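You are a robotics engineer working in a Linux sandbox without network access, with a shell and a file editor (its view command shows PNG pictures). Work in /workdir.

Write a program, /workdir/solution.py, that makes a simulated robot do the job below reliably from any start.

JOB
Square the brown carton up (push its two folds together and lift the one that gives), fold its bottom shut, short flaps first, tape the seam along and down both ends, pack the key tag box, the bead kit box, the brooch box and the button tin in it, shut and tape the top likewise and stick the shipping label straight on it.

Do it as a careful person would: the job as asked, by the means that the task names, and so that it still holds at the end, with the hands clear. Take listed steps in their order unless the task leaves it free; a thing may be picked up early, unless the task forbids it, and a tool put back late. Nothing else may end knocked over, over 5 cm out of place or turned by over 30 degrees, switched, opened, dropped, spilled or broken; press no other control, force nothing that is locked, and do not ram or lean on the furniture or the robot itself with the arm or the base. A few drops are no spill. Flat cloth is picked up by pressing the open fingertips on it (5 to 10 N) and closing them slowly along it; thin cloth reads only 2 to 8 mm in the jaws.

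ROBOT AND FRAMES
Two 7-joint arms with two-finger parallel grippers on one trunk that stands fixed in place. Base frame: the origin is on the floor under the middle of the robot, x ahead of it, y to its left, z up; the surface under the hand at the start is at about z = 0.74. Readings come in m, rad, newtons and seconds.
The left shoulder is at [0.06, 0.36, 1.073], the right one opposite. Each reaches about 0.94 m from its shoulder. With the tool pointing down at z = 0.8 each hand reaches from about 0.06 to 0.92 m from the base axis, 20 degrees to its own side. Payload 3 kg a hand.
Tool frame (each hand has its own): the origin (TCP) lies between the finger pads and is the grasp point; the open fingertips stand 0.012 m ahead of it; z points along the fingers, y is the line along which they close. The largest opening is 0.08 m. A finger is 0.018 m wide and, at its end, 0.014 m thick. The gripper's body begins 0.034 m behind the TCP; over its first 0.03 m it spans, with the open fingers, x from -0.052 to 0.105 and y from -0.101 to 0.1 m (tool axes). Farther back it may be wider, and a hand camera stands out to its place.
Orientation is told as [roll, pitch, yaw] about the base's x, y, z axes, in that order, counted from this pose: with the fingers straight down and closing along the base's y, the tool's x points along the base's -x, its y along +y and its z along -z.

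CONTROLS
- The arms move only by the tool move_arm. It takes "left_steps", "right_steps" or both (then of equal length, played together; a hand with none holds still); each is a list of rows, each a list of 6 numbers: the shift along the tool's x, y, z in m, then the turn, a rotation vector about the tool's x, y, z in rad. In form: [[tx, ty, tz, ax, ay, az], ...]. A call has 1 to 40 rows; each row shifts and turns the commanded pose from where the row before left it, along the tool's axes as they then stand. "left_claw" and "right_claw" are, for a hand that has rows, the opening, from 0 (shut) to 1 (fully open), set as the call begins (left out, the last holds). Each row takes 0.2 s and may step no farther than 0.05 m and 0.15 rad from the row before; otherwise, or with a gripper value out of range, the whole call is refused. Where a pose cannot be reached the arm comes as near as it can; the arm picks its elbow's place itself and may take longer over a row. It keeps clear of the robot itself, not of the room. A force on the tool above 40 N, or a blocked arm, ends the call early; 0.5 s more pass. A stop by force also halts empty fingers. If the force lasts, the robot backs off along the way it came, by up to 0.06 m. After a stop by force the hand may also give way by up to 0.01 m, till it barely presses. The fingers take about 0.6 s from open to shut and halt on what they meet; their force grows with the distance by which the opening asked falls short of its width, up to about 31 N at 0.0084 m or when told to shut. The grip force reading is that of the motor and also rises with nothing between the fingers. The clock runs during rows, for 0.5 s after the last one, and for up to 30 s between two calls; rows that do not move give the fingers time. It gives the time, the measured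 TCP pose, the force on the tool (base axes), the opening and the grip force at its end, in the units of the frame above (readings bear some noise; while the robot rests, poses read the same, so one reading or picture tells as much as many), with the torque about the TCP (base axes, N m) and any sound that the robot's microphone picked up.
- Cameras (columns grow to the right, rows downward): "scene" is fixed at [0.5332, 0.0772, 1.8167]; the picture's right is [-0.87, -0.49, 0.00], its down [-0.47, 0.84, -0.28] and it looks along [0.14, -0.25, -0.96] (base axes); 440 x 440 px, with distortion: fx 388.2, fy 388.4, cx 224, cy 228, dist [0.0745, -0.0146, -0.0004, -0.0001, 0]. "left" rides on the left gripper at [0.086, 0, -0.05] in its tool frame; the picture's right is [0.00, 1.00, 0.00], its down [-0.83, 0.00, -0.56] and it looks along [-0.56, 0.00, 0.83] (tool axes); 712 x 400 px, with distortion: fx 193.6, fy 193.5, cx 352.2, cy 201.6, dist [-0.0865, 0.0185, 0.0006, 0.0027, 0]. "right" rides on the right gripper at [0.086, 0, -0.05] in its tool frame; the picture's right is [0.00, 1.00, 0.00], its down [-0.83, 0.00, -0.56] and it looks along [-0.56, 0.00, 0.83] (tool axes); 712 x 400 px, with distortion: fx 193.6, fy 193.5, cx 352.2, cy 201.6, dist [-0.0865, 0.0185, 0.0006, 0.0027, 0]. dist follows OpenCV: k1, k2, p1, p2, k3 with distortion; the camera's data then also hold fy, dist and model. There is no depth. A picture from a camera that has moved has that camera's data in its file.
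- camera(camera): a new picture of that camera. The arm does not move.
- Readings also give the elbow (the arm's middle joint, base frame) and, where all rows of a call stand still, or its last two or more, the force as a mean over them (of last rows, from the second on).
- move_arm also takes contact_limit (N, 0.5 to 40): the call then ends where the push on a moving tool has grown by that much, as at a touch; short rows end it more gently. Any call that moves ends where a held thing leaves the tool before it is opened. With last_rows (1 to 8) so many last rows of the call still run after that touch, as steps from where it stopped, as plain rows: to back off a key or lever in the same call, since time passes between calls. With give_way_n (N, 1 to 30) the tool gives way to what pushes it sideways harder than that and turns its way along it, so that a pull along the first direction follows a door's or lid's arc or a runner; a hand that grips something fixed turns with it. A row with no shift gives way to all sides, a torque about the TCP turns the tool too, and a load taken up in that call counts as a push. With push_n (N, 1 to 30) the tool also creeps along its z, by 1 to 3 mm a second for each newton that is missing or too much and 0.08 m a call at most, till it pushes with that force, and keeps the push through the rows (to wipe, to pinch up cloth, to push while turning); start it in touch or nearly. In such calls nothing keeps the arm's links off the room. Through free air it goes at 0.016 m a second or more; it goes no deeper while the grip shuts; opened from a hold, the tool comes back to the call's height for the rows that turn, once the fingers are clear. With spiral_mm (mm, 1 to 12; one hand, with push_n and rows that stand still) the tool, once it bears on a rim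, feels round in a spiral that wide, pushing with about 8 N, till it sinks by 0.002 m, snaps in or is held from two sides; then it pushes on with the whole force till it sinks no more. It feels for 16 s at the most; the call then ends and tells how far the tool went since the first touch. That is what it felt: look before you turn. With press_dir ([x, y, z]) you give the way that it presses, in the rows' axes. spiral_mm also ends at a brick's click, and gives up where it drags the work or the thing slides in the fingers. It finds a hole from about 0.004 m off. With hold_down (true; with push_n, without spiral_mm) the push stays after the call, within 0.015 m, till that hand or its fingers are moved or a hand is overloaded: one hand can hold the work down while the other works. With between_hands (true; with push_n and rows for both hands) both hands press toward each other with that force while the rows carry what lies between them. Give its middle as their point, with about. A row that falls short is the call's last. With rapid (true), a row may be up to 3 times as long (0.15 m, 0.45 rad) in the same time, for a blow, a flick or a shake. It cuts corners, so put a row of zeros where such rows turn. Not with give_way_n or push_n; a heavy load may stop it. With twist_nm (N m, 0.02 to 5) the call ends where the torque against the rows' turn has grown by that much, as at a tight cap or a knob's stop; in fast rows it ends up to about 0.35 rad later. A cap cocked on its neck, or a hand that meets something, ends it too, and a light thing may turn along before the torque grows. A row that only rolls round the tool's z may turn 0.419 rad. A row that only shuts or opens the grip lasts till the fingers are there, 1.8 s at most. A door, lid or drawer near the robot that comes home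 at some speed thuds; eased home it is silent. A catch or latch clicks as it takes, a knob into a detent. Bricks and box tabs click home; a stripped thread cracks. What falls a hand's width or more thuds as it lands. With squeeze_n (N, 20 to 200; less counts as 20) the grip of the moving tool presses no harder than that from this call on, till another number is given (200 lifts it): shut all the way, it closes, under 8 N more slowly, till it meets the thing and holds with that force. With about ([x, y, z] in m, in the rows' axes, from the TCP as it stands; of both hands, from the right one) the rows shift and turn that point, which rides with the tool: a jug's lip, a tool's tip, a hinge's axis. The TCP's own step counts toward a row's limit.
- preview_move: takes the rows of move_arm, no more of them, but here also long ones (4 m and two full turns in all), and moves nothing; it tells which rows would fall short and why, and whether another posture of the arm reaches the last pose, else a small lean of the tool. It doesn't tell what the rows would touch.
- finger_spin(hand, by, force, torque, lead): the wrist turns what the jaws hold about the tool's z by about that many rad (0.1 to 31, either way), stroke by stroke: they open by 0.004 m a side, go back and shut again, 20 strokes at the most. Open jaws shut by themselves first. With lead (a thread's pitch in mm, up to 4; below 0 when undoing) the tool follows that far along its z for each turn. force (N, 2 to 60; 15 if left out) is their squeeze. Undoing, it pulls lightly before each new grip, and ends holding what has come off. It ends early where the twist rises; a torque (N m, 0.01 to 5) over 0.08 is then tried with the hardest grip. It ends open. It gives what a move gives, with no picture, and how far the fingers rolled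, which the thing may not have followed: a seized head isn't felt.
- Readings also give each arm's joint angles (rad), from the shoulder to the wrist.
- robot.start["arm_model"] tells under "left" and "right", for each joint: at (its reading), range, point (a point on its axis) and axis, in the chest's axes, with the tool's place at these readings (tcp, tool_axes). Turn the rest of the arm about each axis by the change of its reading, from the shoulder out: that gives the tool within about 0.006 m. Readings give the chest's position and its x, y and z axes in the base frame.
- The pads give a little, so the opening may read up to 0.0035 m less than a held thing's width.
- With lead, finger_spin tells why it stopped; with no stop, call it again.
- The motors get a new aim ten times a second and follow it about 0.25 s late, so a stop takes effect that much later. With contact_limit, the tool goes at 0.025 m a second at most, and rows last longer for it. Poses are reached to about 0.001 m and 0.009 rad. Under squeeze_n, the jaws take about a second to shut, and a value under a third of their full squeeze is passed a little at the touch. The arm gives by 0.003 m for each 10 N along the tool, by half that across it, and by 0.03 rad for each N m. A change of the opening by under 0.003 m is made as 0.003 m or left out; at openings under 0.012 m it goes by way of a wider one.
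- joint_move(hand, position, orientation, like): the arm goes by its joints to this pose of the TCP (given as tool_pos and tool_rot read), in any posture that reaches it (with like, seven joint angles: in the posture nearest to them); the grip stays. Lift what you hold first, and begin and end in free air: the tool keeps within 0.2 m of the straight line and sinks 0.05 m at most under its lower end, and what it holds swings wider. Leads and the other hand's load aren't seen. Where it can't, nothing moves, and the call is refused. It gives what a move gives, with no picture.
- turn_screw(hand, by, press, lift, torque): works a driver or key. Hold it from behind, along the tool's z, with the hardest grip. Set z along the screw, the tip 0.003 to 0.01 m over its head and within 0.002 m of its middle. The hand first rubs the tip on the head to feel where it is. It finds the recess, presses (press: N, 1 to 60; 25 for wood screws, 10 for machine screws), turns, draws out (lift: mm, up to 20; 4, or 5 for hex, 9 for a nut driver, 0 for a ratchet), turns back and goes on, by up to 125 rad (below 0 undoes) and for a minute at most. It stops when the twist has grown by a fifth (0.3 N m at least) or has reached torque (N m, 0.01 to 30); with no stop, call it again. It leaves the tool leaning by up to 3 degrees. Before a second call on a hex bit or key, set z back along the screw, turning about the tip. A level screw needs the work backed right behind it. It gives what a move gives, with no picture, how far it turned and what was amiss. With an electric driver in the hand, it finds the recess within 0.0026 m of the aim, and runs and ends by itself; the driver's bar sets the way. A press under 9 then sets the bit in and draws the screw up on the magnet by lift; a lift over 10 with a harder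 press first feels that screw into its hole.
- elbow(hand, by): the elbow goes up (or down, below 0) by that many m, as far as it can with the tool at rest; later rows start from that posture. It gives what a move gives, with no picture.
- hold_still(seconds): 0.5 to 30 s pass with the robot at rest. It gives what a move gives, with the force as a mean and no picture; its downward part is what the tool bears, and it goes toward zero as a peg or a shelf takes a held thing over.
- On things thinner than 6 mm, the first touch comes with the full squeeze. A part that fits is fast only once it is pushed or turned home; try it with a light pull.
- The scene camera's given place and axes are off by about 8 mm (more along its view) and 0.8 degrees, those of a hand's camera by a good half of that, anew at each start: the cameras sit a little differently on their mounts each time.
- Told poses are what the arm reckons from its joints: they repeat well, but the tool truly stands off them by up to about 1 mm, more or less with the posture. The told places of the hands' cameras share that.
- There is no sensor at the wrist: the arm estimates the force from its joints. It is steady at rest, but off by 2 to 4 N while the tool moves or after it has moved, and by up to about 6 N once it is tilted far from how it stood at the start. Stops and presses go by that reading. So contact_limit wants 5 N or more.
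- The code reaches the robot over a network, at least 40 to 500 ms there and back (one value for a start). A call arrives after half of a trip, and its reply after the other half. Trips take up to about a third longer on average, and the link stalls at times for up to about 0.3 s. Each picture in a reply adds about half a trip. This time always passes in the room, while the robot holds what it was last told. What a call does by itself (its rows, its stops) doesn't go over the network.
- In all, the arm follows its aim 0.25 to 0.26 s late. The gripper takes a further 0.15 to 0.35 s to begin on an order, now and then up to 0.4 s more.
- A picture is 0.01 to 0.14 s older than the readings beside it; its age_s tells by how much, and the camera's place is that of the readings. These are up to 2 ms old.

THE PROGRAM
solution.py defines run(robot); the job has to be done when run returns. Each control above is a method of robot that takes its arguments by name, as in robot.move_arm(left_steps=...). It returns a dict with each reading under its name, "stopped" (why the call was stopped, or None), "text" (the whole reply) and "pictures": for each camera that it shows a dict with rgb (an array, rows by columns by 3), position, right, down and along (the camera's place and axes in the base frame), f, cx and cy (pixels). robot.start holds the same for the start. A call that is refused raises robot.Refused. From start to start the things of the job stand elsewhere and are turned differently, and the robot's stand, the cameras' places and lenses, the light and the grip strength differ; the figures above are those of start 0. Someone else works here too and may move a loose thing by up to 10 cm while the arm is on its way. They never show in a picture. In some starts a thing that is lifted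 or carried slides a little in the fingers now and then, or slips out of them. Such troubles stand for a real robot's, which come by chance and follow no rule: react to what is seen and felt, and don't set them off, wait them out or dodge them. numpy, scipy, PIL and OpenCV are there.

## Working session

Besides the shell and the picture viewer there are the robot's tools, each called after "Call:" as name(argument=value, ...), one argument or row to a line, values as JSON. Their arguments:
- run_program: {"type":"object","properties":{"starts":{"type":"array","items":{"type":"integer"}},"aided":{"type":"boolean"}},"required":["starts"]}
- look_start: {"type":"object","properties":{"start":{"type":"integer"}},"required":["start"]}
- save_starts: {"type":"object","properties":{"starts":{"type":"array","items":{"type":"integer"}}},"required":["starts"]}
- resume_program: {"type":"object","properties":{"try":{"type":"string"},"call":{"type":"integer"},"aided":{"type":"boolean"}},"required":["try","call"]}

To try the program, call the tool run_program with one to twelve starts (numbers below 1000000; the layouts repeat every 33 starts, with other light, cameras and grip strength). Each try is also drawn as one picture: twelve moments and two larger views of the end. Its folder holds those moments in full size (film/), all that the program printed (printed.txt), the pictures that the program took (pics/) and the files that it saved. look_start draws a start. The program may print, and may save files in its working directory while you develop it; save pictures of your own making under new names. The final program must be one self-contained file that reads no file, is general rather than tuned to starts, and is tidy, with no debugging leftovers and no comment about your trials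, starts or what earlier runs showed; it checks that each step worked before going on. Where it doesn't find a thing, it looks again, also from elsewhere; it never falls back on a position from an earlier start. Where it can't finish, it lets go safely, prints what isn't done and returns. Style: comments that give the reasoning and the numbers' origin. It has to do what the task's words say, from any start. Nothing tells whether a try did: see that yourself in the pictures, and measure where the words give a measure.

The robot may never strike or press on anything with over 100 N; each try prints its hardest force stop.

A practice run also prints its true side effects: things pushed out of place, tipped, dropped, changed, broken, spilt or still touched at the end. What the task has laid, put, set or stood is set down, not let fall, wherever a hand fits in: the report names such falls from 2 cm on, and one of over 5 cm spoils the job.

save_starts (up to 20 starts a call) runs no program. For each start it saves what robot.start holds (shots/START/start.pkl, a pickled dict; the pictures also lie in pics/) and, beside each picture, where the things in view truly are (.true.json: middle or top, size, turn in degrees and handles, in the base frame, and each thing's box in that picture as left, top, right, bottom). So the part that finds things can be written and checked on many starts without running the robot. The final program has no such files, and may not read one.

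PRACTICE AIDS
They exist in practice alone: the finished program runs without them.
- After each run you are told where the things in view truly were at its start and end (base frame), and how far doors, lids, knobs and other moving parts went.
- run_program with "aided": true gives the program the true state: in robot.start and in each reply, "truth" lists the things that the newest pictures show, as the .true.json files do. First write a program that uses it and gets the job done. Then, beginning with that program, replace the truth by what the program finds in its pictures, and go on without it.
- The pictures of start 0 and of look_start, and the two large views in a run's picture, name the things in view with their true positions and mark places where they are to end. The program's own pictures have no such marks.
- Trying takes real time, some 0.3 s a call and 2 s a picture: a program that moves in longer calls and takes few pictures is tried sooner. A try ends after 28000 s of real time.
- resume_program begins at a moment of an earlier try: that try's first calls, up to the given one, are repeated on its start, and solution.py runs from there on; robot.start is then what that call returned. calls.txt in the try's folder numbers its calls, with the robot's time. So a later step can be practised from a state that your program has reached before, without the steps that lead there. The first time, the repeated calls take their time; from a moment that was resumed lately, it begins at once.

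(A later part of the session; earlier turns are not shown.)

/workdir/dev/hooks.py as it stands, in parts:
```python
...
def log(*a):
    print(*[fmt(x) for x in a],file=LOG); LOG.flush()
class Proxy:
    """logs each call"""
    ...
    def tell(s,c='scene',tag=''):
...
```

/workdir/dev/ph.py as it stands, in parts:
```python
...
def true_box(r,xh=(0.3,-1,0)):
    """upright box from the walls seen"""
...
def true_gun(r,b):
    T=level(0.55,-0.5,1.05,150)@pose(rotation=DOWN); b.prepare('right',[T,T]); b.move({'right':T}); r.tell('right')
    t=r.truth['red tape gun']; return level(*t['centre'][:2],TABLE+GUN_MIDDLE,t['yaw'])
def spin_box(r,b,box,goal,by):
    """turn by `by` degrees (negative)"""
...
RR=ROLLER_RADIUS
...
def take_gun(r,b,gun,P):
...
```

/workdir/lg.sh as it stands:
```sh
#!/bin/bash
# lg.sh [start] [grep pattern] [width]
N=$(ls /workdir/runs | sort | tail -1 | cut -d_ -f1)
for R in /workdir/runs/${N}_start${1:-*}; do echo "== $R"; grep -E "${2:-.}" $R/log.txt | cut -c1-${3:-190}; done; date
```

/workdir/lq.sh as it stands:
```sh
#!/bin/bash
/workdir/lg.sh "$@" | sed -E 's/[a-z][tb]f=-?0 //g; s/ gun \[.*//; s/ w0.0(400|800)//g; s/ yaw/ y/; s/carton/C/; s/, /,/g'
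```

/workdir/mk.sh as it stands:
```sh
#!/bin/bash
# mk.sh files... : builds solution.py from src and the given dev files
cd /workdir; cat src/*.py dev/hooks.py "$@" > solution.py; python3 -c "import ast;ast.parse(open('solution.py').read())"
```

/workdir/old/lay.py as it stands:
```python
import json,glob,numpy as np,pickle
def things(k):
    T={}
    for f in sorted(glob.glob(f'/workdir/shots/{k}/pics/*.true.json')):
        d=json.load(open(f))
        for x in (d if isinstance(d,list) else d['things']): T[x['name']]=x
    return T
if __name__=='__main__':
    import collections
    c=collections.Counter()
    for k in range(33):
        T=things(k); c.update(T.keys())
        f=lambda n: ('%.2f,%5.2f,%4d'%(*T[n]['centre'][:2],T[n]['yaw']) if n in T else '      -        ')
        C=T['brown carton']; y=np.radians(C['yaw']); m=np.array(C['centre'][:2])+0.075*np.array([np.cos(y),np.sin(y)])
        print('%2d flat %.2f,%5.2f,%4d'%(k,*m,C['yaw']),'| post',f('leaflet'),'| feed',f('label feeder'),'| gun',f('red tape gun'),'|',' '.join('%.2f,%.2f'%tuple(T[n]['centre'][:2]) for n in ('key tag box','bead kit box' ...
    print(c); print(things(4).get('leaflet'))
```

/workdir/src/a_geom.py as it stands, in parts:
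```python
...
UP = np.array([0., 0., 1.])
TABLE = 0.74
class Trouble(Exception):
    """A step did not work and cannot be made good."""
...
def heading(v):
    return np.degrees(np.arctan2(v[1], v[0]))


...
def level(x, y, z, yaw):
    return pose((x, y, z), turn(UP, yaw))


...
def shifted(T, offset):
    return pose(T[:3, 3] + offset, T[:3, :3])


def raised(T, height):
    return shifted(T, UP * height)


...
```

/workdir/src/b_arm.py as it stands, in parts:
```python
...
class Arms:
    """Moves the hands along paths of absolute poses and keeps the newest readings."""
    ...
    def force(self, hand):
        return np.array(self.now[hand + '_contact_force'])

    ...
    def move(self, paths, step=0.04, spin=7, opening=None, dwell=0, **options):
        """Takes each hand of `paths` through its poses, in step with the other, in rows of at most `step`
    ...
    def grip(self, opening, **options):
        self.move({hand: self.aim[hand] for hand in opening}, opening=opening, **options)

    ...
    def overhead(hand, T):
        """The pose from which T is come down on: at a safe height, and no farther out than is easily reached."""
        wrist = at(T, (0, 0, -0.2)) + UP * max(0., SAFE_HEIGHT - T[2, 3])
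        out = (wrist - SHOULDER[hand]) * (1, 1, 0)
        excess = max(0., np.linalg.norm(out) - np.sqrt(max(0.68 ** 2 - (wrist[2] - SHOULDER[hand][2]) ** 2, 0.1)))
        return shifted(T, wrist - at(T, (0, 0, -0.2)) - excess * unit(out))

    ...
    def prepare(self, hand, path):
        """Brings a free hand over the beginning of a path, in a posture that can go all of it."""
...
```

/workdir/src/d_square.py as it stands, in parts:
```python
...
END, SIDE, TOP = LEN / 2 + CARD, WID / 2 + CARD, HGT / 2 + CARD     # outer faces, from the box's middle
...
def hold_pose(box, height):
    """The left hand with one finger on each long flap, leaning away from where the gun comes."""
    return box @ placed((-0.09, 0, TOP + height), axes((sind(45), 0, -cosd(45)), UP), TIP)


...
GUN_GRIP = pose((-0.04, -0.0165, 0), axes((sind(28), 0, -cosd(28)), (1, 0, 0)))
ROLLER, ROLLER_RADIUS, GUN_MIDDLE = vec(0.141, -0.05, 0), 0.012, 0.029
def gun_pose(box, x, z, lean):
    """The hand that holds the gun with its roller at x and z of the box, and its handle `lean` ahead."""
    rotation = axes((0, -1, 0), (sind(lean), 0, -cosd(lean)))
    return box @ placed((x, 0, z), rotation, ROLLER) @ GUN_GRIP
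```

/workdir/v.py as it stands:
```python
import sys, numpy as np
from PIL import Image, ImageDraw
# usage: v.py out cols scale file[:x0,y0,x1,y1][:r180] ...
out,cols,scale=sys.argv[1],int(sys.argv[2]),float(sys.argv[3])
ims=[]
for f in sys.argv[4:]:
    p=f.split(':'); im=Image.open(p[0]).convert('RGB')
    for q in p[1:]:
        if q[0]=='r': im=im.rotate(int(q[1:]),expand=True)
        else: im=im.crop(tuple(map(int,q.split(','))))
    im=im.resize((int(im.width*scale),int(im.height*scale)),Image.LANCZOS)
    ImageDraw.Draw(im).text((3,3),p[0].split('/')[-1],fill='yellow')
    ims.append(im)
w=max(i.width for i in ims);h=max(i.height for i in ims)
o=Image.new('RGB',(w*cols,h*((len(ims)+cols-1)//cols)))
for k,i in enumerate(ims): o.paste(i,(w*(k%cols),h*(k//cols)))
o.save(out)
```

Call:
resume_program(
  try="071_start15",
  call=118,
  aided=true,
)

```text
start 15: the program ran to its end; ended at 261 s after 51 calls; force stops 0; side effects: order tape gun is still touched; picture: runs/073_start15/film.png
truly, at the start (base frame, m): brown carton middle [0.623, -0.202, 0.742], turned -93.0 degrees; key tag box middle [0.573, 0.063, 0.754], turned 80.0 degrees; brown carton inside top [0.578, -0.2, 0.818], turned -93.0 degrees; bead kit box middle [0.567, 0.178, 0.757], turned 12.0 degrees; brooch box middle [0.735, 0.208, 0.756], turned -22.0 degrees; button tin middle [0.725, 0.06, 0.754], turned 59.0 degrees; shipping label middle [0.835, 0.037, 0.815], turned -117.0 degrees; brown carton left wall middle [0.624, -0.167, 0.748], turned to 2.0 degrees (shut 90.0, open 0.0); brown carton left bottom flap middle [0.539, -0.163, 0.748], turned to 0.0 degrees (shut 90.0, open 0.0); brown carton front bottom flap middle [0.534, -0.198, 0.742], turned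 to 0.0 degrees (shut 90.0, open 0.0); brown carton back wall middle [0.616, -0.351, 0.751], turned to 178.0 degrees (shut 90.0, open 0.0); brown carton left top flap middle [0.709, -0.17, 0.748], turned to 0.0 degrees (shut 90.0, open 0.0); brown carton front top flap middle [0.711, -0.205, 0.742], turned to 0.0 degrees (shut 90.0, open 0.0); brown carton back bottom flap middle [0.527, -0.347, 0.751], turned to 0.0 degrees (shut 90.0, open 0.0); brown carton back top flap middle [0.705, -0.355, 0.751], turned to 0.0 degrees (shut 90.0, open 0.0); brown carton right wall middle [0.614, -0.387, 0.744], turned to 2.0 degrees (shut 90.0, open 0.0)
truly, at the end (base frame, m): brown carton middle [0.568, -0.245, 0.866], turned -51.0 degrees; key tag box middle [0.573, 0.063, 0.754], turned 80.0 degrees; brown carton inside top [0.627, -0.197, 0.911], turned -51.0 degrees; bead kit box middle [0.567, 0.178, 0.757], turned 12.0 degrees; brooch box middle [0.735, 0.208, 0.756], turned -22.0 degrees; button tin middle [0.725, 0.06, 0.754], turned 59.0 degrees; shipping label middle [0.835, 0.037, 0.815], turned -117.0 degrees; red tape gun middle [0.807, -0.428, 1.146], turned 131.0 degrees; brown carton left bottom flap middle [0.582, -0.142, 0.913], turned to 90.0 degrees (shut 90.0, open 0.0); brown carton front bottom flap middle [0.597, -0.221, 0.917], turned to 90.2 degrees (shut 90.0, open 0.0); brown carton back bottom flap middle [0.661, -0.176, 0.917], turned to 90.3 degrees (shut 90.0, open 0.0); brown carton left wall middle [0.559, -0.111, 0.866], turned to 88.0 degrees (shut 90.0, open 0.0); brown carton back wall middle [0.69, -0.152, 0.866], turned to 92.0 degrees (shut 90.0, open 0.0); brown carton right bottom flap middle [0.676, -0.255, 0.913], turned to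 90.0 degrees (shut 90.0, open 0.0); brown carton right wall middle [0.7, -0.285, 0.866], turned to 88.0 degrees (shut 90.0, open 0.0); brown carton front top flap middle [0.568, -0.245, 0.778], turned to 0.8 degrees (shut 90.0, open 0.0)
truly, parts that move: brown carton left wall turns from 90 (shut) to 0 (open) degrees: 2 at the start, 2 to 88 on the way, 88 at the end; brown carton left bottom flap turns from 90 (shut) to 0 (open) degrees: 0 at the start, 0 to 90 on the way, 90 at the end; brown carton front bottom flap turns from 90 (shut) to 0 (open) degrees: 0 at the start, 0 to 90.2 on the way, 90.2 at the end; brown carton back wall turns from 90 (shut) to 0 (open) degrees: 178 at the start, 92 to 178 on the way, 92 at the end; brown carton left top flap turns from 90 (shut) to 0 (open) degrees: 0 at the start, 0 to 0 on the way, 0 at the end; brown carton front top flap turns from 90 (shut) to 0 (open) degrees: 0 at the start, 0 to 0.8 on the way, 0.8 at the end; brown carton back bottom flap turns from 90 (shut) to 0 (open) degrees: 0 at the start, 0 to 90.3 on the way, 90.3 at the end; brown carton back top flap turns from 90 (shut) to 0 (open) degrees: 0 at the start, 0 to 0 on the way, 0 at the end
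```

```bash
cd /workdir && ./lq.sh 15 "^@|TRUTH"; ls runs/073_start15/pics/*.png
```

```text
== /workdir/runs/073_start15
@ x0.022 z-0.075 l-54 [0.8 -0.8 0.5] w22.1 
@ x0.010 z-0.075 l-54 [3.9 1.6 0] w22.1 
@ x0.008 z-0.075 l-54 [5 2 -1.1] w22.1 
@ x0.008 z-0.070 l-54 [3.2 1.4 -0.6] w22.1 
@ x0.008 z-0.065 l-54 [3.9 1.4 -1] w22.1 
@ x0.008 z-0.060 l-54 [4.4 1.4 -1.2] w22.1 
@ x0.008 z-0.055 l-54 [2.6 0.5 -0.9] w22.1 
@ x0.008 z-0.050 l-54 [4 2.1 -1] w22.1 
@ x0.008 z-0.045 l-54 [5.2 0.6 -0.5] w22.1 heard: rip
@ x0.008 z-0.040 l-54 [4.7 -0.4 -1.5] w22.1 
@ x0.008 z-0.035 l-54 [4.7 2.4 -1.3] w22.1 heard: rip
@ x0.008 z-0.030 l-54 [4.1 1.1 -1.1] w22.1 
@ x0.008 z-0.025 l-54 [3 1.6 -2.3] w22.1 
@ x0.008 z-0.020 l-54 [3 1.2 -0.8] w22.1 
@ x0.008 z-0.015 l-54 [2.9 0.9 -0.9] w22.1 
@ x0.008 z-0.010 l-54 [3.2 0.3 -2.3] w22.1 heard: rip
@ x0.008 z-0.005 l-54 [3.3 2.6 -0.2] w22.1 
@ x0.009 z0.000 l-54 [3.2 0.9 -1.6] w22.1 
@ x0.009 z0.003 l-46 [-0.8 0.9 -1.3] w22.1 heard: rip
@ x0.008 z0.008 l-37 [-0.2 0.8 -1.4] w22.1 
@ x0.004 z0.011 l-28 [-2.2 1.3 -0.7] w22.1 
@ x0.000 z0.012 l-20 [-2.4 -0 -1.4] w22.1 
@ x-0.005 z0.011 l-15 [-0.9 0.5 0.2] w22.1 
@ x-0.010 z0.009 l-10 [-1.5 1.5 7.3] w22.1 
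@ x-0.020 z0.009 l-10 [-1.8 0.9 5.9] w22.1 
@ x-0.030 z0.009 l-10 [-0.8 1 6.5] w22.1 heard: rip
@ x-0.040 z0.009 l-10 [0.3 -0.2 8.4] w22.1 
@ x-0.050 z0.009 l-10 [-0.8 -1.2 5.7] w22.1 heard: rip
@ x-0.060 z0.009 l-10 [-0.9 -0.5 6.2] w22.1 heard: rip
@ x-0.070 z0.009 l-10 [0.5 -1.4 8.1] w22.1 
@ x-0.080 z0.009 l-10 [-1.4 -0.2 5.9] w22.1 heard: rip
@ x-0.090 z0.009 l-10 [0.9 -0.3 6.8] w22.1 
@ x-0.100 z0.009 l-10 [-1.2 1.2 6.5] w22.1 heard: rip
@ x-0.110 z0.009 l-10 [0.3 0.4 7] w22.1 
@ x-0.120 z0.009 l-10 [-0.8 0.4 6.1] w22.1 heard: rip
@ x-0.130 z0.009 l-10 [-0.7 1.3 6.6] w22.1 
@ x-0.140 z0.009 l-10 [-0.7 0.6 7.5] w22.1 heard: rip
  TRUTH#156  bbf=90 bw=92 fbf=90 ftf=1 lbf=90 lw=88 rbf=90 rw=88 C [0.568,-0.245,0.866] y -51.0 tilt 90
@ x-0.140 z0.032 l-10 [-2.1 0.1 -2] w22.1 
@ x-0.140 z0.042 l-10 [-0.6 0.4 0.1] w22.1 
@ x-0.140 z0.052 l-10 [-1.1 -0.1 -2] w22.1 
@ x-0.140 z0.062 l-10 [-2.4 0.2 -1.8] w22.1 
@ x-0.140 z0.072 l-10 [-1.4 -2.2 -0.8] w22.1 
@ x-0.140 z0.082 l-10 [-0.6 -0.4 0.4] w22.1 
@ x-0.140 z0.092 l-10 [-2.2 1.1 -0.8] w22.1 
@ x-0.140 z0.102 l-10 [-1.5 1 -0.9] w22.1 heard: snap
  TRUTH#165  bbf=90 bw=92 fbf=90 ftf=1 lbf=90 lw=88 rbf=90 rw=88 C [0.568,-0.245,0.866] y -51.0 tilt 90
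  TRUTH#168  bbf=90 bw=92 fbf=90 ftf=1 lbf=90 lw=88 rbf=90 rw=88 C [0.568,-0.245,0.866] y -51.0 tilt 90
  TRUTH#169  bbf=90 bw=92 fbf=90 ftf=1 lbf=90 lw=88 rbf=90 rw=88 C [0.568,-0.245,0.866] y -51.0 tilt 90
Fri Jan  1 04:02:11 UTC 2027
runs/073_start15/pics/149_left.png
runs/073_start15/pics/190_left.png
runs/073_start15/pics/200_left.png
runs/073_start15/pics/203_left.png
runs/073_start15/pics/204_scene.png
```

```bash
cd /workdir && P=runs/073_start15/pics; python3 v.py tmp/a.png 2 1.0 $P/190_left.png $P/200_left.png $P/203_left.png $P/204_scene.png
```

```text
(no output)
```

View /workdir/tmp/a.png

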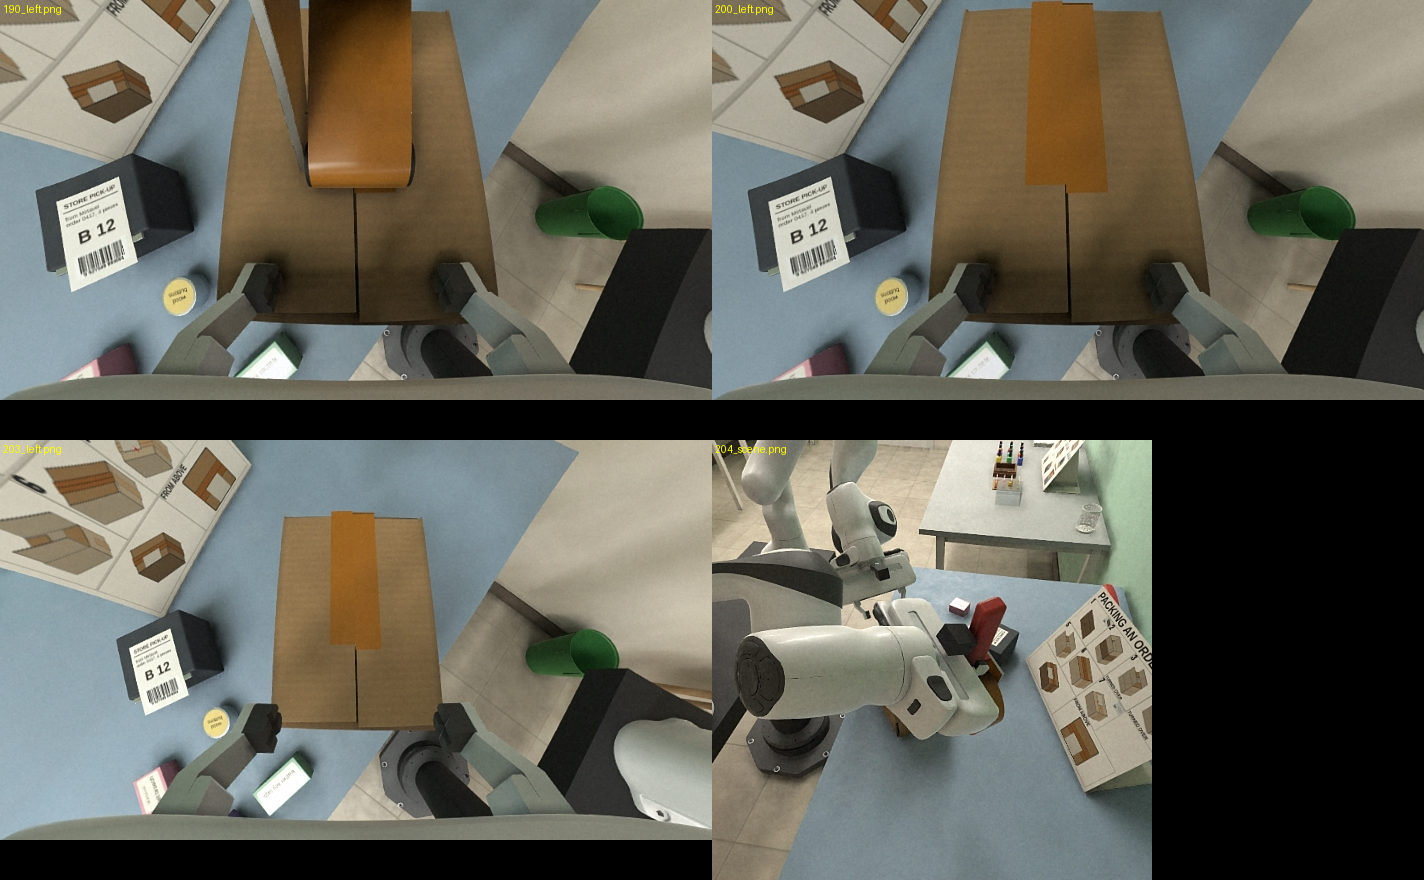

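```bash
cd /workdir && cat lay.py && python3 lay.py && cat dev/cam.py kt.py && cat shots/3/pics/*scene*.true.json | head -c 2500
```

```text
import json,pickle,sys,numpy as np,cv2
def truth(i):
    T={}
    for c in ('scene','left','right'):
        for t in json.load(open(f'/workdir/shots/{i}/pics/000_{c}.true.json'))['things']: T[t['name'].replace('brown carton ','')]=t
    return T
def carton(T):
    if 'brown carton' in T: t=T['brown carton']; return np.array(t['centre'][:2]),t['yaw']
    t=T['inside']; y=t['yaw']; a=np.radians(y); return np.array(t['top'][:2])+0.045*np.array([-np.sin(a),np.cos(a)]),y
def rect(c,yaw,x0,x1,y0,y1):
    a=np.radians(yaw); R=np.array([[np.cos(a),-np.sin(a)],[np.sin(a),np.cos(a)]])
    return np.array([(x0,y0),(x1,y0),(x1,y1),(x0,y1)])@R.T+np.array(c[:2])
if __name__=='__main__':
    exec(open('/workdir/kt.py').read())
    ims=[]; res=0.0046
    for i in range(33):
        T=truth(i)
        v=loadview(f'shots/{i}/pics/000_scene.png')
        im=v.plan(pose((0,0,TABLE),Rz(-90)),(-0.42,0.78),(0.3,1.15),res)[::-1].copy(); H=im.shape[0]
        px=lambda P:np.c_[(-P[:,1]+0.42)/res,H-1-(P[:,0]-0.3)/res].round().astype(np.int32)
        c,y=carton(T); cv2.polylines(im,[px(rect(c,y,-0.111,0.261,-0.1255,0.1255))],1,(255,160,0),1)
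        for n in ('key tag box','bead kit box','brooch box','button tin','label feeder'):
            if n in T:
                t=T[n]; s=t['size']; cv2.polylines(im,[px(rect(t['centre'],t['yaw'],-s[0]/2,s[0]/2,-s[1]/2,s[1]/2))],1,(255,255,255) if 'feed' in n else (0,255,0),1)
        if 'red tape gun' in T:
            t=T['red tape gun']; cv2.polylines(im,[px(rect(t['centre'],t['yaw'],-0.153,-0.02,-0.03,-0.004)),px(rect(t['centre'],t['yaw'],-0.02,0.153,-0.062,0.062))],1,(255,0,0),1)
        else: print('no gun',i)
        for x in (0.4,0.6,0.8,1.0): im[int(H-1-(x-0.3)/res),::4]=255
        for y in (-0.6,-0.4,-0.2,0,0.2): im[::4,int((-y+0.42)/res)]=255 if y else (255,255,0)
        cv2.putText(im,str(i),(3,16),0,0.6,(255,0,0),2); ims.append(im)
    ims+=[ims[0]*0]*3
    save('a.png',np.vstack([np.hstack(ims[i:i+6]) for i in range(0,36,6)]))
no gun 0
no gun 2
no gun 6
no gun 8
no gun 10
no gun 11
no gun 12
no gun 13
no gun 14
no gun 15
no gun 17
no gun 19
no gun 21
no gun 23
no gun 25
no gun 26
no gun 27
no gun 28
no gun 29
no gun 30
no gun 31
no gun 32
class View:
    def __init__(s,pic):
        s.rgb=np.asarray(pic['rgb']); s.p=np.array(pic['position'],float)
        u,_,v=np.linalg.svd(np.array([pic['right'],pic['down'],pic['along']],float)); s.R=u@v
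        s.K=np.array([[pic['f'],0,pic['cx']],[0,pic.get('fy',pic['f']),pic['cy']],[0,0,1.]])
        s.dist=np.array(pic.get('dist',np.zeros(5)),float)
    def project(s,P):
        q=(np.asarray(P,float)-s.p)@s.R.T
        z=np.where(q[...,2]>1e-3,q[...,2],np.nan)
        x,y=q[...,0]/z,q[...,1]/z; r2=x*x+y*y; k1,k2,p1,p2,k3=s.dist
        g=1+r2*(k1+r2*(k2+r2*k3))
        u=x*g+2*p1*x*y+p2*(r2+2*x*x); v=y*g+p1*(r2+2*y*y)+2*p2*x*y
        return np.stack([s.K[0,0]*u+s.K[0,2],s.K[1,1]*v+s.K[1,2]],-1)
    def rays(s,px):
        px=np.asarray(px,float).reshape(-1,1,2)
        n=cv2.undistortPointsIter(px,s.K,s.dist,None,None,(cv2.TERM_CRITERIA_COUNT,30,0)).reshape(-1,2)
        return np.c_[n,np.ones(len(n))]@s.R
    def on_level(s,px,z):
        d=s.rays(px); return s.p+d*((z-s.p[2])/d[:,2])[:,None]
    def plan(s,T,xr,yr,res):
        X,Y=np.meshgrid(np.arange(xr[0],xr[1],res),np.arange(yr[0],yr[1],res))
        uv=np.nan_to_num(s.project(at(T,np.stack([X,Y,0*X],-1))),nan=-9).astype(np.float32)
        return cv2.remap(s.rgb,uv[...,0],uv[...,1],cv2.INTER_LINEAR)
import os; os.chdir('/workdir/tmp')
exec(open('/workdir/dev/core.py').read()); exec(open('/workdir/dev/kin.py').read())
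S=pickle.load(open('/workdir/shots/1/start.pkl','rb'))
CH={h:Chain(S['arm_model'][h]) for h in HANDS}
np.set_printoptions(precision=3,suppress=True,linewidth=160)
def track(h,path,q=None,show=1,name=''):
    c=CH[h]; q=c.q0 if q is None else q
    T=c.fk(q)[0]; worst=0; mm=9
    for k,B in enumerate(path):
        n=max(1,int(max(np.linalg.norm(B[:3,3]-T[:3,3])/0.04,angle_between(T,B)/10)))
        for i in range(n):
            q,e=c.ik(blend(T,B,(i+1)/n),q,iters=14)
            worst=max(worst,e); mm=min(mm,c.margin(q).min())
        q,e=c.ik(B,q,iters=30); T=B
        if show:
            M,P,Ax=c.fk(q); print(name,h,k,q,'err %.3f'%e,'margin %.2f j%d'%(c.margin(q).min(),c.margin(q).argmin()+1),'elbow',P[3],'wrist',P[4])
    return q,worst,mm
exec(open('/workdir/dev/cam.py').read())
def loadview(f):
    f=f if f.startswith('/') else '/workdir/'+f
    d=json.load(open(f.replace('.png','.json'))); d['rgb']=np.array(Image.open(f).convert('RGB')); return View(d)
def grid(im,xr,yr,res,st=0.02,flip=True):
    im=im.copy()
    if flip: im=np.ascontiguousarray(im[::-1])
    H=im.shape[0]; o=im.copy()
    for x in np.arange(np.ceil(xr[0]/st)*st,xr[1],st):
        u=int(round((x-xr[0])/res)); cv2.line(o,(u,0),(u,H),(255,255,255),1); cv2.putText(im,'%d'%round(x*1000),(u+2,10),0,0.33,(255,255,0),1)
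    for y in np.arange(np.ceil(yr[0]/st)*st,yr[1],st):
        v=int(round((y-yr[0])/res)); v=H-1-v if flip else v; cv2.line(o,(0,v),(im.shape[1],v),(255,255,255),1); cv2.putText(im,'%d'%round(y*1000),(2,v-2),0,0.33,(255,255,0),1)
    return cv2.addWeighted(im,0.8,o,0.2,0)
def save(name,im): Image.fromarray(im).save('/workdir/tmp/'+name)
def best(h,T,n=12,seed=0):
    c=CH[h]; rng=np.random.default_rng(seed); out=[]
    for i in range(n):
        q0=c.q0 if i==0 else np.clip(c.q0+rng.normal(0,0.9,7),c.lo,c.hi)
        q,e=c.ik(T,q0,iters=70)
        if e<1e-3: out.append((c.margin(q).min(),q))
    out.sort(key=lambda x:-x[0]); return out
{"time_s": 0.0, "things": [{"name": "brown carton", "centre": [0.631, -0.115, 0.742], "size": [0.22, 0.101, 0.004], "yaw": -113.0, "tilt": 0, "foot_top_z": [0.74, 0.743]}, {"name": "key tag box", "centre": [0.579, 0.136, 0.754], "size": [0.09, 0.045, 0.028], "yaw": -80.0, "tilt": 0, "foot_top_z": [0.74, 0.768], "box": [132, 251, 170, 269]}, {"name": "brown carton inside", "top": [0.589, -0.098, 0.818], "size": [0.208, 0.138], "yaw": -113.0}, {"name": "bead kit box", "centre": [0.465, 0.003, 0.757], "size": [0.085, 0.048, 0.034], "yaw": -80.0, "tilt": 0, "foot_top_z": [0.74, 0.774], "box": [177, 305, 212, 326]}, {"name": "brooch box", "centre": [0.55, 0.26, 0.756], "size": [0.06, 0.05, 0.032], "yaw": -169.0, "tilt": 0, "foot_top_z": [0.74, 0.772], "box": [92, 251, 112, 276]}, {"name": "button tin", "centre": [0.681, 0.151, 0.754], "size": [0.051, 0.051, 0.028], "yaw": 155.0, "tilt": 0, "foot_top_z": [0.74, 0.768], "box": [143, 209, 164, 231]}, {"name": "shipping label", "centre": [0.782, 0.137, 0.815], "size": [0.076, 0.114, 0.0], "yaw": -100.0, "tilt": 0, "foot_top_z": [0.814, 0.816], "box": [140, 152, 186, 204]}, {"name": "brown carton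 back top flap", "centre": [0.655, -0.287, 0.751], "handles": [[0.682, -0.299, 0.751]], "moves": "turns", "axis": [0.39, 0.92, 0.0], "pivot": [0.619, -0.273, 0.751], "now": 0.0, "shut_open": [90.0, 0.0], "box": [277, 249, 328, 266]}, {"name": "brown carton back wall", "centre": [0.573, -0.253, 0.751], "moves": "turns", "axis": [-0.92, 0.39, 0.0], "pivot": [0.53, -0.355, 0.749], "now": 178.0, "shut_open": [90.0, 0.0], "box": [255, 249, 299, 295]}, {"name": "label feeder", "centre": [0.807, 0.132, 0.777], "size": [0.12, 0.118, 0.075], "yaw": -100.0, "tilt": 0, "foot_top_z": [0.74, 0.815], "box": [138, 139, 200, 201]}, {"name": "brown carton front top flap", "centre": [0.713, -0.149, 0.742], "handles": [[0.74, -0.161, 0.742]], "moves": "turns", "axis": [-0.39, -0.92, 0.0], "pivot": [0.677, -0.134, 0.742], "now": 0.0, "shut_open": [90.0, 0.0], "box": [243, 196, 289, 249]}, {"name": "brown carton back bottom flap", "centre": [0.491, -0.219, 0.751], "handles": [[0.45, -0.24, 0.751]], "moves": "turns", "axis": [-0.39, -0.92, 0.0], "pivot": [0.526, -0.234, 0.751], "now": 0.0, "shut_open": [90.0, 0.0], "box": [240, 284, 291, 343]}, {"name": "brown carton left top flap", "centre": [0.722, -0.115, 0.748], "handles": [[0.75, -0.127, 0.748]], "moves": "turns", "axis": [0.39, 0.92, -0.03], "pivot": [0.687, -0.101, 0.748], "now": 0.0, "shu
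```

View /workdir/tmp/a.png

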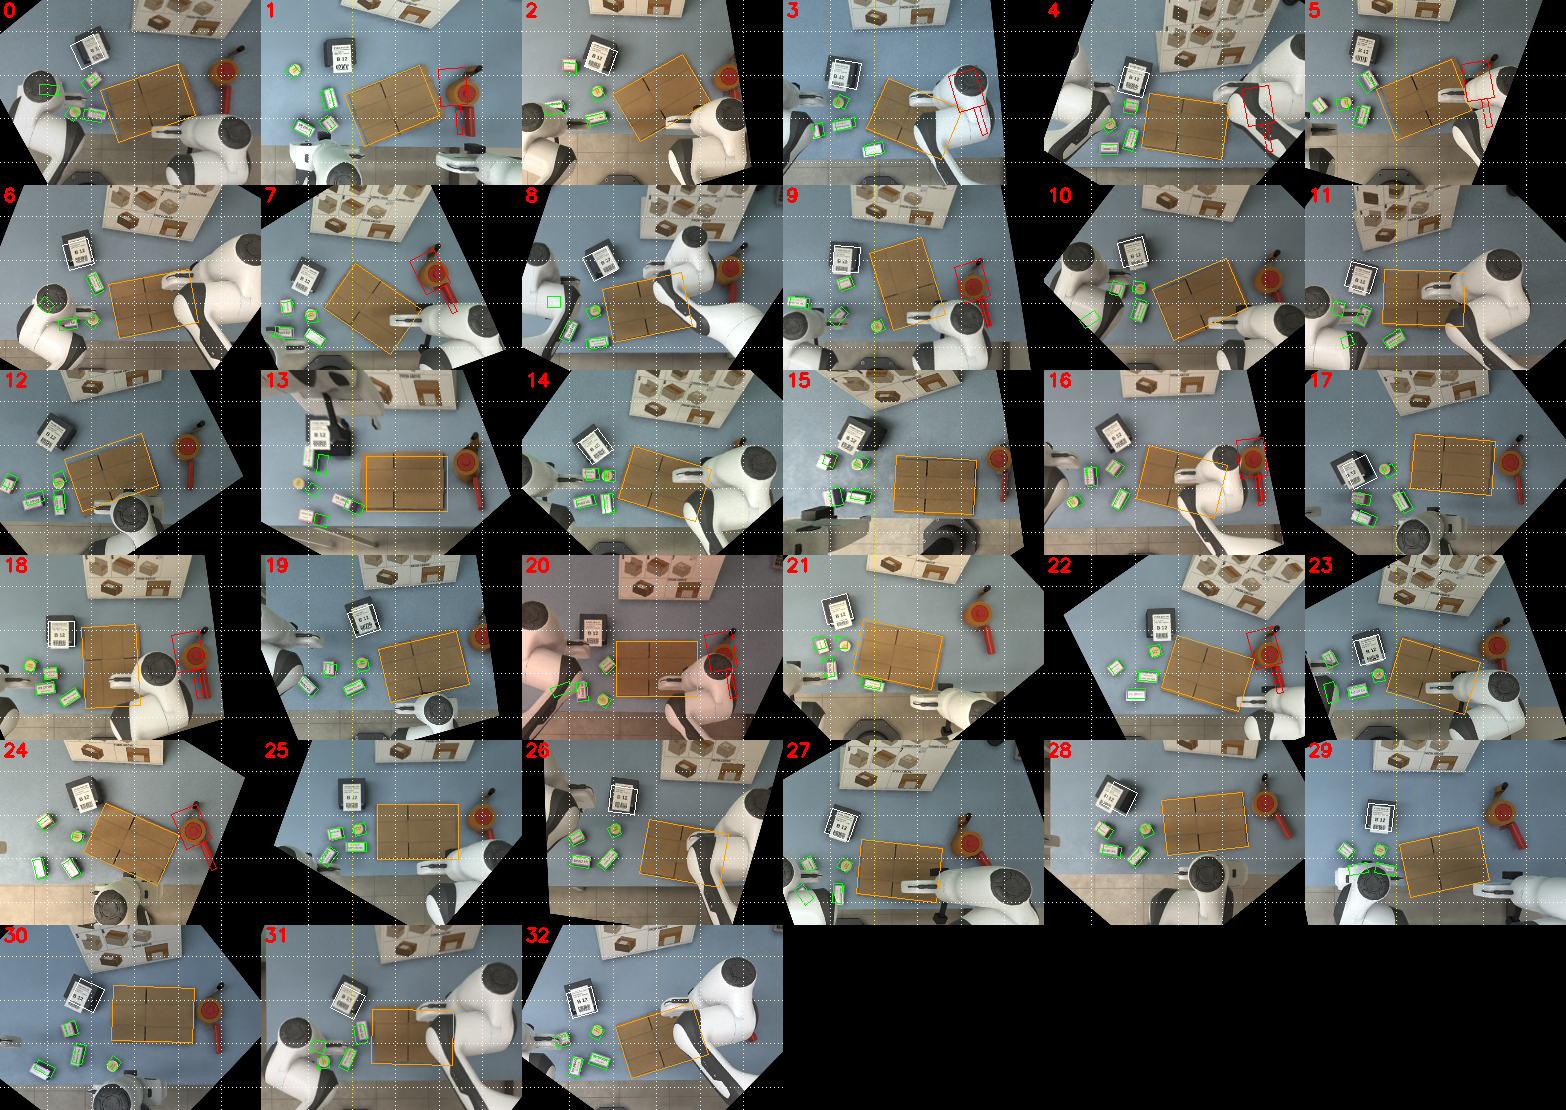

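```bash
cd /workdir && cat >> dev/ph.py <<'EOF'
def heard(b,what):
    return sum(l.count(what) for l in b.now['text'].split('\n') if l.startswith('heard'))
def feel(b,hand,direction,want,give,reach):
    b.move({hand:b.aim[hand]},dwell=1); free=b.force(hand); gone=0
    while gone<reach:
        F=(free-b.force(hand))@direction
        if abs(F-want)<1.5: return gone
        d=min((want-F)*give,0.004); gone+=d
        b.move({hand:shifted(b.aim[hand],d*direction)},dwell=2)
    raise Trouble('nothing felt')
def tape_way(B):
    g=lambda x,z,l:gun_pose(B,x,z,l)
    return [g(END+RR+0.04,TOP+0.08,-56),g(END+RR+0.012,TOP-0.052,-56),g(END+RR+0.006,TOP,-56),g(END+RR,TOP+RR+0.01,-35),g(END-0.012,TOP+RR+0.008,-10),g(-0.015,TOP+RR,-10),g(0.03,TOP+RR+0.11,-20)]
def tape_pass(r,b,B):
    P=tape_way(B); rips=0
    b.move({'right':P[:2]},step=0.02)
    log('wall',feel(b,'right',-B[:3,0],7,0.0007,0.03))
    b.move({'right':raised(b.aim['right'],0.047)},step=0.005)
    b.move({'right':P[2:5]},step=0.012,spin=5)
    log('top',feel(b,'right',-UP,8,0.0004,0.02))
    b.move({'right':shifted(b.aim['right'],-B[:3,0]*(END+0.003))},step=0.008)
    b.move({'right':[raised(b.aim['right'],0.02),P[-1]]},step=0.015)
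    r.tell('left')
def put_gun(r,b,gun,way):
    H=gun@GUN_GRIP
    b.move({'right':way[::-1]},step=0.03,spin=6)
    b.move({'right':raised(H,0.02)},step=0.02)
    b.move({'right':H},step=0.005)
    b.grip({'right':0.05})
    b.move({'right':raised(H,0.15)},step=0.02); r.tell('right')
def hold(r,b,B):
    b.prepare('left',[hold_pose(B,0.08),hold_pose(B,0)])
    b.move({'left':hold_pose(B,0.07)},opening={'left':0.08})
    b.move({'left':hold_pose(B,-0.007)},step=0.008)
def unhold(r,b,B):
    b.move({'left':hold_pose(B,0.07)},step=0.015); r.tell('left')
    b.move({'left':b.overhead('left',b.aim['left'])})
EOF
cat > dev/x7.py <<'EOF'
def run(robot):
    r=Proxy(robot,118); b=Arms(r)
    B=level(0.629,-0.1995,0.866,-52); b.aim['left']=hold_pose(B,-0.007)
    import json
    gun=level(*GUNXY,TABLE+GUN_MIDDLE,GUNYAW)
    tape_pass(r,b,B)
    H=gun@GUN_GRIP; P=tape_way(B)
    way=[raised(H,0.27),level(0.7,-0.45,1.08,heading(gun[:3,0])+WAYM)@GUN_GRIP,raised(P[0],max(0,1.05-P[0][2,3]))]
    unhold(r,b,B)
    put_gun(r,b,gun,way)
    spin_box(r,b,B,B,-180)
    b.move({'left':b.overhead('left',b.aim['left'])})
    B=true_box(r); gun=true_gun(r,b)
    way=take_gun(r,b,gun,tape_way(B))
    hold(r,b,B); tape_pass(r,b,B); unhold(r,b,B); put_gun(r,b,gun,way)
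    true_box(r)
EOF
grep -E "way|gun \[" runs/071_start15/log.txt | cut -c1-220 | head
```

```text
  TRUTH#91  bbf=45 bw=92 fbf=46 ftf=2 lbf=88 rbf=88 rtf=0 rw=88 carton [0.57, -0.229, 0.866] yaw -82.0 tilt 90 gun [0.72, -0.591, 0.769] yaw -4.0 tilt 0
way 0
  TRUTH#109  bbf=45 bw=92 fbf=44 lbf=88 ltf=-0 lw=88 rbf=88 rw=88 carton [0.568, -0.246, 0.866] yaw -51.0 tilt 90 gun [0.819, -0.443, 1.04] yaw 129.0 tilt 90
  TRUTH#113  bbf=84 bw=92 fbf=84 ftf=1 lbf=90 ltf=-0 lw=88 rbf=90 carton [0.568, -0.245, 0.866] yaw -51.0 tilt 90 gun [0.819, -0.443, 1.04] yaw 129.0 tilt 89
  TRUTH#115  bbf=90 bw=92 fbf=90 ftf=1 lbf=90 ltf=-0 lw=88 rbf=90 carton [0.568, -0.245, 0.866] yaw -51.0 tilt 90 gun [0.819, -0.443, 1.04] yaw 129.0 tilt 89
  TRUTH#117  bbf=90 bw=92 fbf=90 ftf=1 lbf=90 ltf=-0 lw=88 rbf=90 carton [0.568, -0.245, 0.866] yaw -51.0 tilt 90 gun [0.807, -0.426, 0.906] yaw 129.0 tilt 89
  TRUTH#118  bbf=90 bw=92 fbf=90 ftf=1 lbf=90 lw=88 rbf=90 rw=88 carton [0.568, -0.245, 0.866] yaw -51.0 tilt 90 gun [0.807, -0.426, 0.906] yaw 129.0 tilt 89
```

```bash
cd /workdir && sed -i 's/\*GUNXY/0.72,-0.591/; s/GUNYAW/-4/; s/WAYM/(-70)/' dev/x7.py && ./mk.sh dev/ph.py dev/x7.py
```

```text
(no output)
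```

Call:
resume_program(
  try="071_start15",
  call=118,
  aided=true,
)

```text
start 15: the program crashed; ended at 282 s after 36 calls; force stops 0; side effects: none; picture: runs/074_start15/film.png
truly, at the start (base frame, m): brown carton middle [0.623, -0.202, 0.742], turned -93.0 degrees; key tag box middle [0.573, 0.063, 0.754], turned 80.0 degrees; brown carton inside top [0.578, -0.2, 0.818], turned -93.0 degrees; bead kit box middle [0.567, 0.178, 0.757], turned 12.0 degrees; brooch box middle [0.735, 0.208, 0.756], turned -22.0 degrees; button tin middle [0.725, 0.06, 0.754], turned 59.0 degrees; shipping label middle [0.835, 0.037, 0.815], turned -117.0 degrees; brown carton left wall middle [0.624, -0.167, 0.748], turned to 2.0 degrees (shut 90.0, open 0.0); brown carton left bottom flap middle [0.539, -0.163, 0.748], turned to 0.0 degrees (shut 90.0, open 0.0); brown carton front bottom flap middle [0.534, -0.198, 0.742], turned to 0.0 degrees (shut 90.0, open 0.0); brown carton back wall middle [0.616, -0.351, 0.751], turned to 178.0 degrees (shut 90.0, open 0.0); brown carton left top flap middle [0.709, -0.17, 0.748], turned to 0.0 degrees (shut 90.0, open 0.0); brown carton front top flap middle [0.711, -0.205, 0.742], turned to 0.0 degrees (shut 90.0, open 0.0); brown carton back bottom flap middle [0.527, -0.347, 0.751], turned to 0.0 degrees (shut 90.0, open 0.0); brown carton back top flap middle [0.705, -0.355, 0.751], turned to 0.0 degrees (shut 90.0, open 0.0); brown carton right wall middle [0.614, -0.387, 0.744], turned to 2.0 degrees (shut 90.0, open 0.0)
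truly, at the end (base frame, m): brown carton middle [0.554, -0.151, 0.866], turned -120.0 degrees; key tag box middle [0.573, 0.063, 0.754], turned 80.0 degrees; brown carton inside top [0.62, -0.19, 0.911], turned -120.0 degrees; bead kit box middle [0.567, 0.178, 0.757], turned 12.0 degrees; brooch box middle [0.735, 0.208, 0.756], turned -22.0 degrees; button tin middle [0.725, 0.06, 0.754], turned 59.0 degrees; shipping label middle [0.835, 0.037, 0.815], turned -117.0 degrees; brown carton right bottom flap middle [0.583, -0.257, 0.913], turned to 90.0 degrees (shut 90.0, open 0.0); brown carton right wall middle [0.563, -0.289, 0.866], turned to 88.0 degrees (shut 90.0, open 0.0); brown carton back bottom flap middle [0.651, -0.214, 0.917], turned to 90.3 degrees (shut 90.0, open 0.0); brown carton front bottom flap middle [0.587, -0.171, 0.917], turned to 90.3 degrees (shut 90.0, open 0.0); brown carton right top flap middle [0.563, -0.289, 0.782], turned to 0.1 degrees (shut 90.0, open 0.0); brown carton back wall middle [0.684, -0.233, 0.866], turned to 92.0 degrees (shut 90.0, open 0.0); brown carton left bottom flap middle [0.655, -0.128, 0.913], turned to 90.0 degrees (shut 90.0, open 0.0); brown carton back top flap middle [0.683, -0.232, 0.778], turned to 1.3 degrees (shut 90.0, open 0.0); brown carton front top flap middle [0.554, -0.152, 0.778], turned to 0.8 degrees (shut 90.0, open 0.0)
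truly, parts that move: brown carton left wall turns from 90 (shut) to 0 (open) degrees: 2 at the start, 2 to 88 on the way, 88 at the end; brown carton left bottom flap turns from 90 (shut) to 0 (open) degrees: 0 at the start, 0 to 90 on the way, 90 at the end; brown carton front bottom flap turns from 90 (shut) to 0 (open) degrees: 0 at the start, 0 to 90.3 on the way, 90.3 at the end; brown carton back wall turns from 90 (shut) to 0 (open) degrees: 178 at the start, 92 to 178 on the way, 92 at the end; brown carton left top flap turns from 90 (shut) to 0 (open) degrees: 0 at the start, 0 to 0 on the way, 0 at the end; brown carton front top flap turns from 90 (shut) to 0 (open) degrees: 0 at the start, 0 to 0.8 on the way, 0.8 at the end; brown carton back bottom flap turns from 90 (shut) to 0 (open) degrees: 0 at the start, 0 to 90.3 on the way, 90.3 at the end; brown carton back top flap turns from 90 (shut) to 0 (open) degrees: 0 at the start, 0 to 1.3 on the way, 1.3 at the end
Traceback (most recent call last):
  File "solution.py", line 618, in run
    spin_box(r,b,B,B,-180)
    ~~~~~~~~^^^^^^^^^^^^^^
  File "solution.py", line 551, in spin_box
    for h in HANDS: b.prepare(h,P[h])
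                    ~~~~~~~~~^^^^^^^^
  File "solution.py", line 316, in prepare
    self.move({hand: way})
    ~~~~~~~~~^^^^^^^^^^^^^
  File "solution.py", line 277, in move
    raise Trouble(stopped)
<run_path>.Trouble: the left hand fell short
```

```bash
cd /workdir && ./lq.sh 15 | cut -c1-150; ls runs/074_start15/pics/*.png
```

```text
== /workdir/runs/074_start15
#119 t211  R [0.817 -0.441 0.941] F[1.8 -1 -0.8] w0.0221 
#120 t212  R [0.818 -0.44 0.941] F[3 -0.9 -0.8] w0.0221 
#121 t213  R [0.815 -0.438 0.942] F[1.9 -0.6 -0.4] w0.0221 
#122 t214  R [0.813 -0.435 0.942] F[2.5 -0.8 1.2] w0.0221 
#123 t215  R [0.811 -0.432 0.942] F[3.4 -0.7 0.6] w0.0221 
#124 t217  R [0.809 -0.431 0.942] F[5.3 -6.9 1.8] w0.0221 >> heard: rip
wall 0.016
#125 t219  R [0.81 -0.43 0.988] F[5.1 -6.6 0.7] w0.0221 >> heard: rip
#126 t223  R [0.732 -0.331 1.112] F[2.9 -1.4 0.5] w0.0221 
#127 t224  R [0.731 -0.33 1.113] F[0.3 -0.6 -0.3] w0.0221 
#128 t226  R [0.732 -0.331 1.11] F[0.5 -0.9 -0.2] w0.0221 
#129 t227  R [0.732 -0.33 1.106] F[1.6 -1.1 0.9] w0.0221 
#130 t228  R [0.732 -0.33 1.104] F[0.9 -0.7 5.5] w0.0221 
#131 t229  R [0.732 -0.33 1.104] F[0.8 -0.8 5.6] w0.0221 
#132 t230  R [0.732 -0.331 1.104] F[1.2 -1.2 8.4] w0.0221 >> heard: rip
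top 0.0108
#133 t234  R [0.66 -0.24 1.104] F[-0.9 -1.9 5] w0.0221 >> heard: rip,rip
#134 t237  R [0.706 -0.297 1.202] F[1.5 -2 -0.5] w0.0221 >> heard: snap
  TRUTH#135  bbf=90 bw=92 fbf=90 ftf=1 lbf=90 lw=88 rbf=90 rw=88 C [0.568,-0.245,0.866] y -51.0 tilt 90
#136 t239  L [0.573 -0.127 1.004] F[-1.6 -0.2 -1.2] 
  TRUTH#137  bbf=90 bw=92 fbf=90 ftf=1 lbf=90 lw=88 rbf=90 rw=88 C [0.568,-0.245,0.866] y -51.0 tilt 90
#138 t240  L [0.573 -0.127 1.099] F[-0.4 0 -0.4] 
#139 t249  R [0.677 -0.527 1.056] F[-1.6 0.1 -0.7] w0.0221 
#140 t250  R [0.68 -0.606 1.038] F[-0.3 -1.3 -0.9] w0.0221 
#141 t254  R [0.681 -0.605 0.788] F[-1.5 -0.4 -0.8] w0.0221 
#142 t255  R [0.681 -0.605 0.77] F[-2.5 -0.7 0.3] w0.0221 
#143 t256  R [0.682 -0.604 0.77] F[-0.2 -0.5 5.9] w0.0499 
#144 t258  R [0.68 -0.605 0.919] F[-1.2 -0.4 3.1] w0.0499 
  TRUTH#145  bbf=90 bw=92 fbf=90 ftf=1 lbf=90 lw=88 rbf=90 rw=88 C [0.568,-0.245,0.866] y -51.0 tilt 90
#146 t264  L [0.534 -0.082 1.1] F[-0.2 -0.1 -0.5] 
#147 t266  R [0.68 -0.606 1.101] F[0.1 -0.9 2.4] w0.0499 
#148 t269 joint_move R [0.705 -0.319 1.1] F[1.7 0.5 1] w0.0499 q[-0.2 0.32 0.13 1.62 0.53 1.31 -2.55] 
#149 t272  L [0.533 -0.081 0.896] F[-1.1 -1 -1] w0.0600 R [0.72 -0.321 0.897] F[1.7 1.3 5] w0.0600 
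#150 t273  L [0.551 -0.102 0.895] F[-6.4 8.3 1.3] w0.0600 R [0.705 -0.302 0.898] F[6.2 -6.6 2.3] w0.0600 
#151 t276  L [0.695 -0.09 0.896] F[3.1 5.5 0.6] w0.0600 R [0.561 -0.305 0.897] F[-3.8 -6.7 2.8] w0.0600 
#152 t278  L [0.708 -0.07 0.966] F[-0.8 0.9 -1.9] w0.0600 R [0.547 -0.326 0.966] F[1.2 -0.1 3.6] w0.0600 
  TRUTH#153  bbf=90 btf=1 bw=92 fbf=90 lbf=90 lw=88 rbf=90 rw=88 C [0.554,-0.151,0.866] y -120.0 tilt 90
#154 t282  L [0.545 -0.126 1.099] F[0.2 -0.5 -0.6] w0.0600 
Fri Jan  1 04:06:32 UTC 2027
runs/074_start15/pics/149_left.png
runs/074_start15/pics/168_left.png
runs/074_start15/pics/170_left.png
runs/074_start15/pics/179_right.png
runs/074_start15/pics/188_scene.png
```

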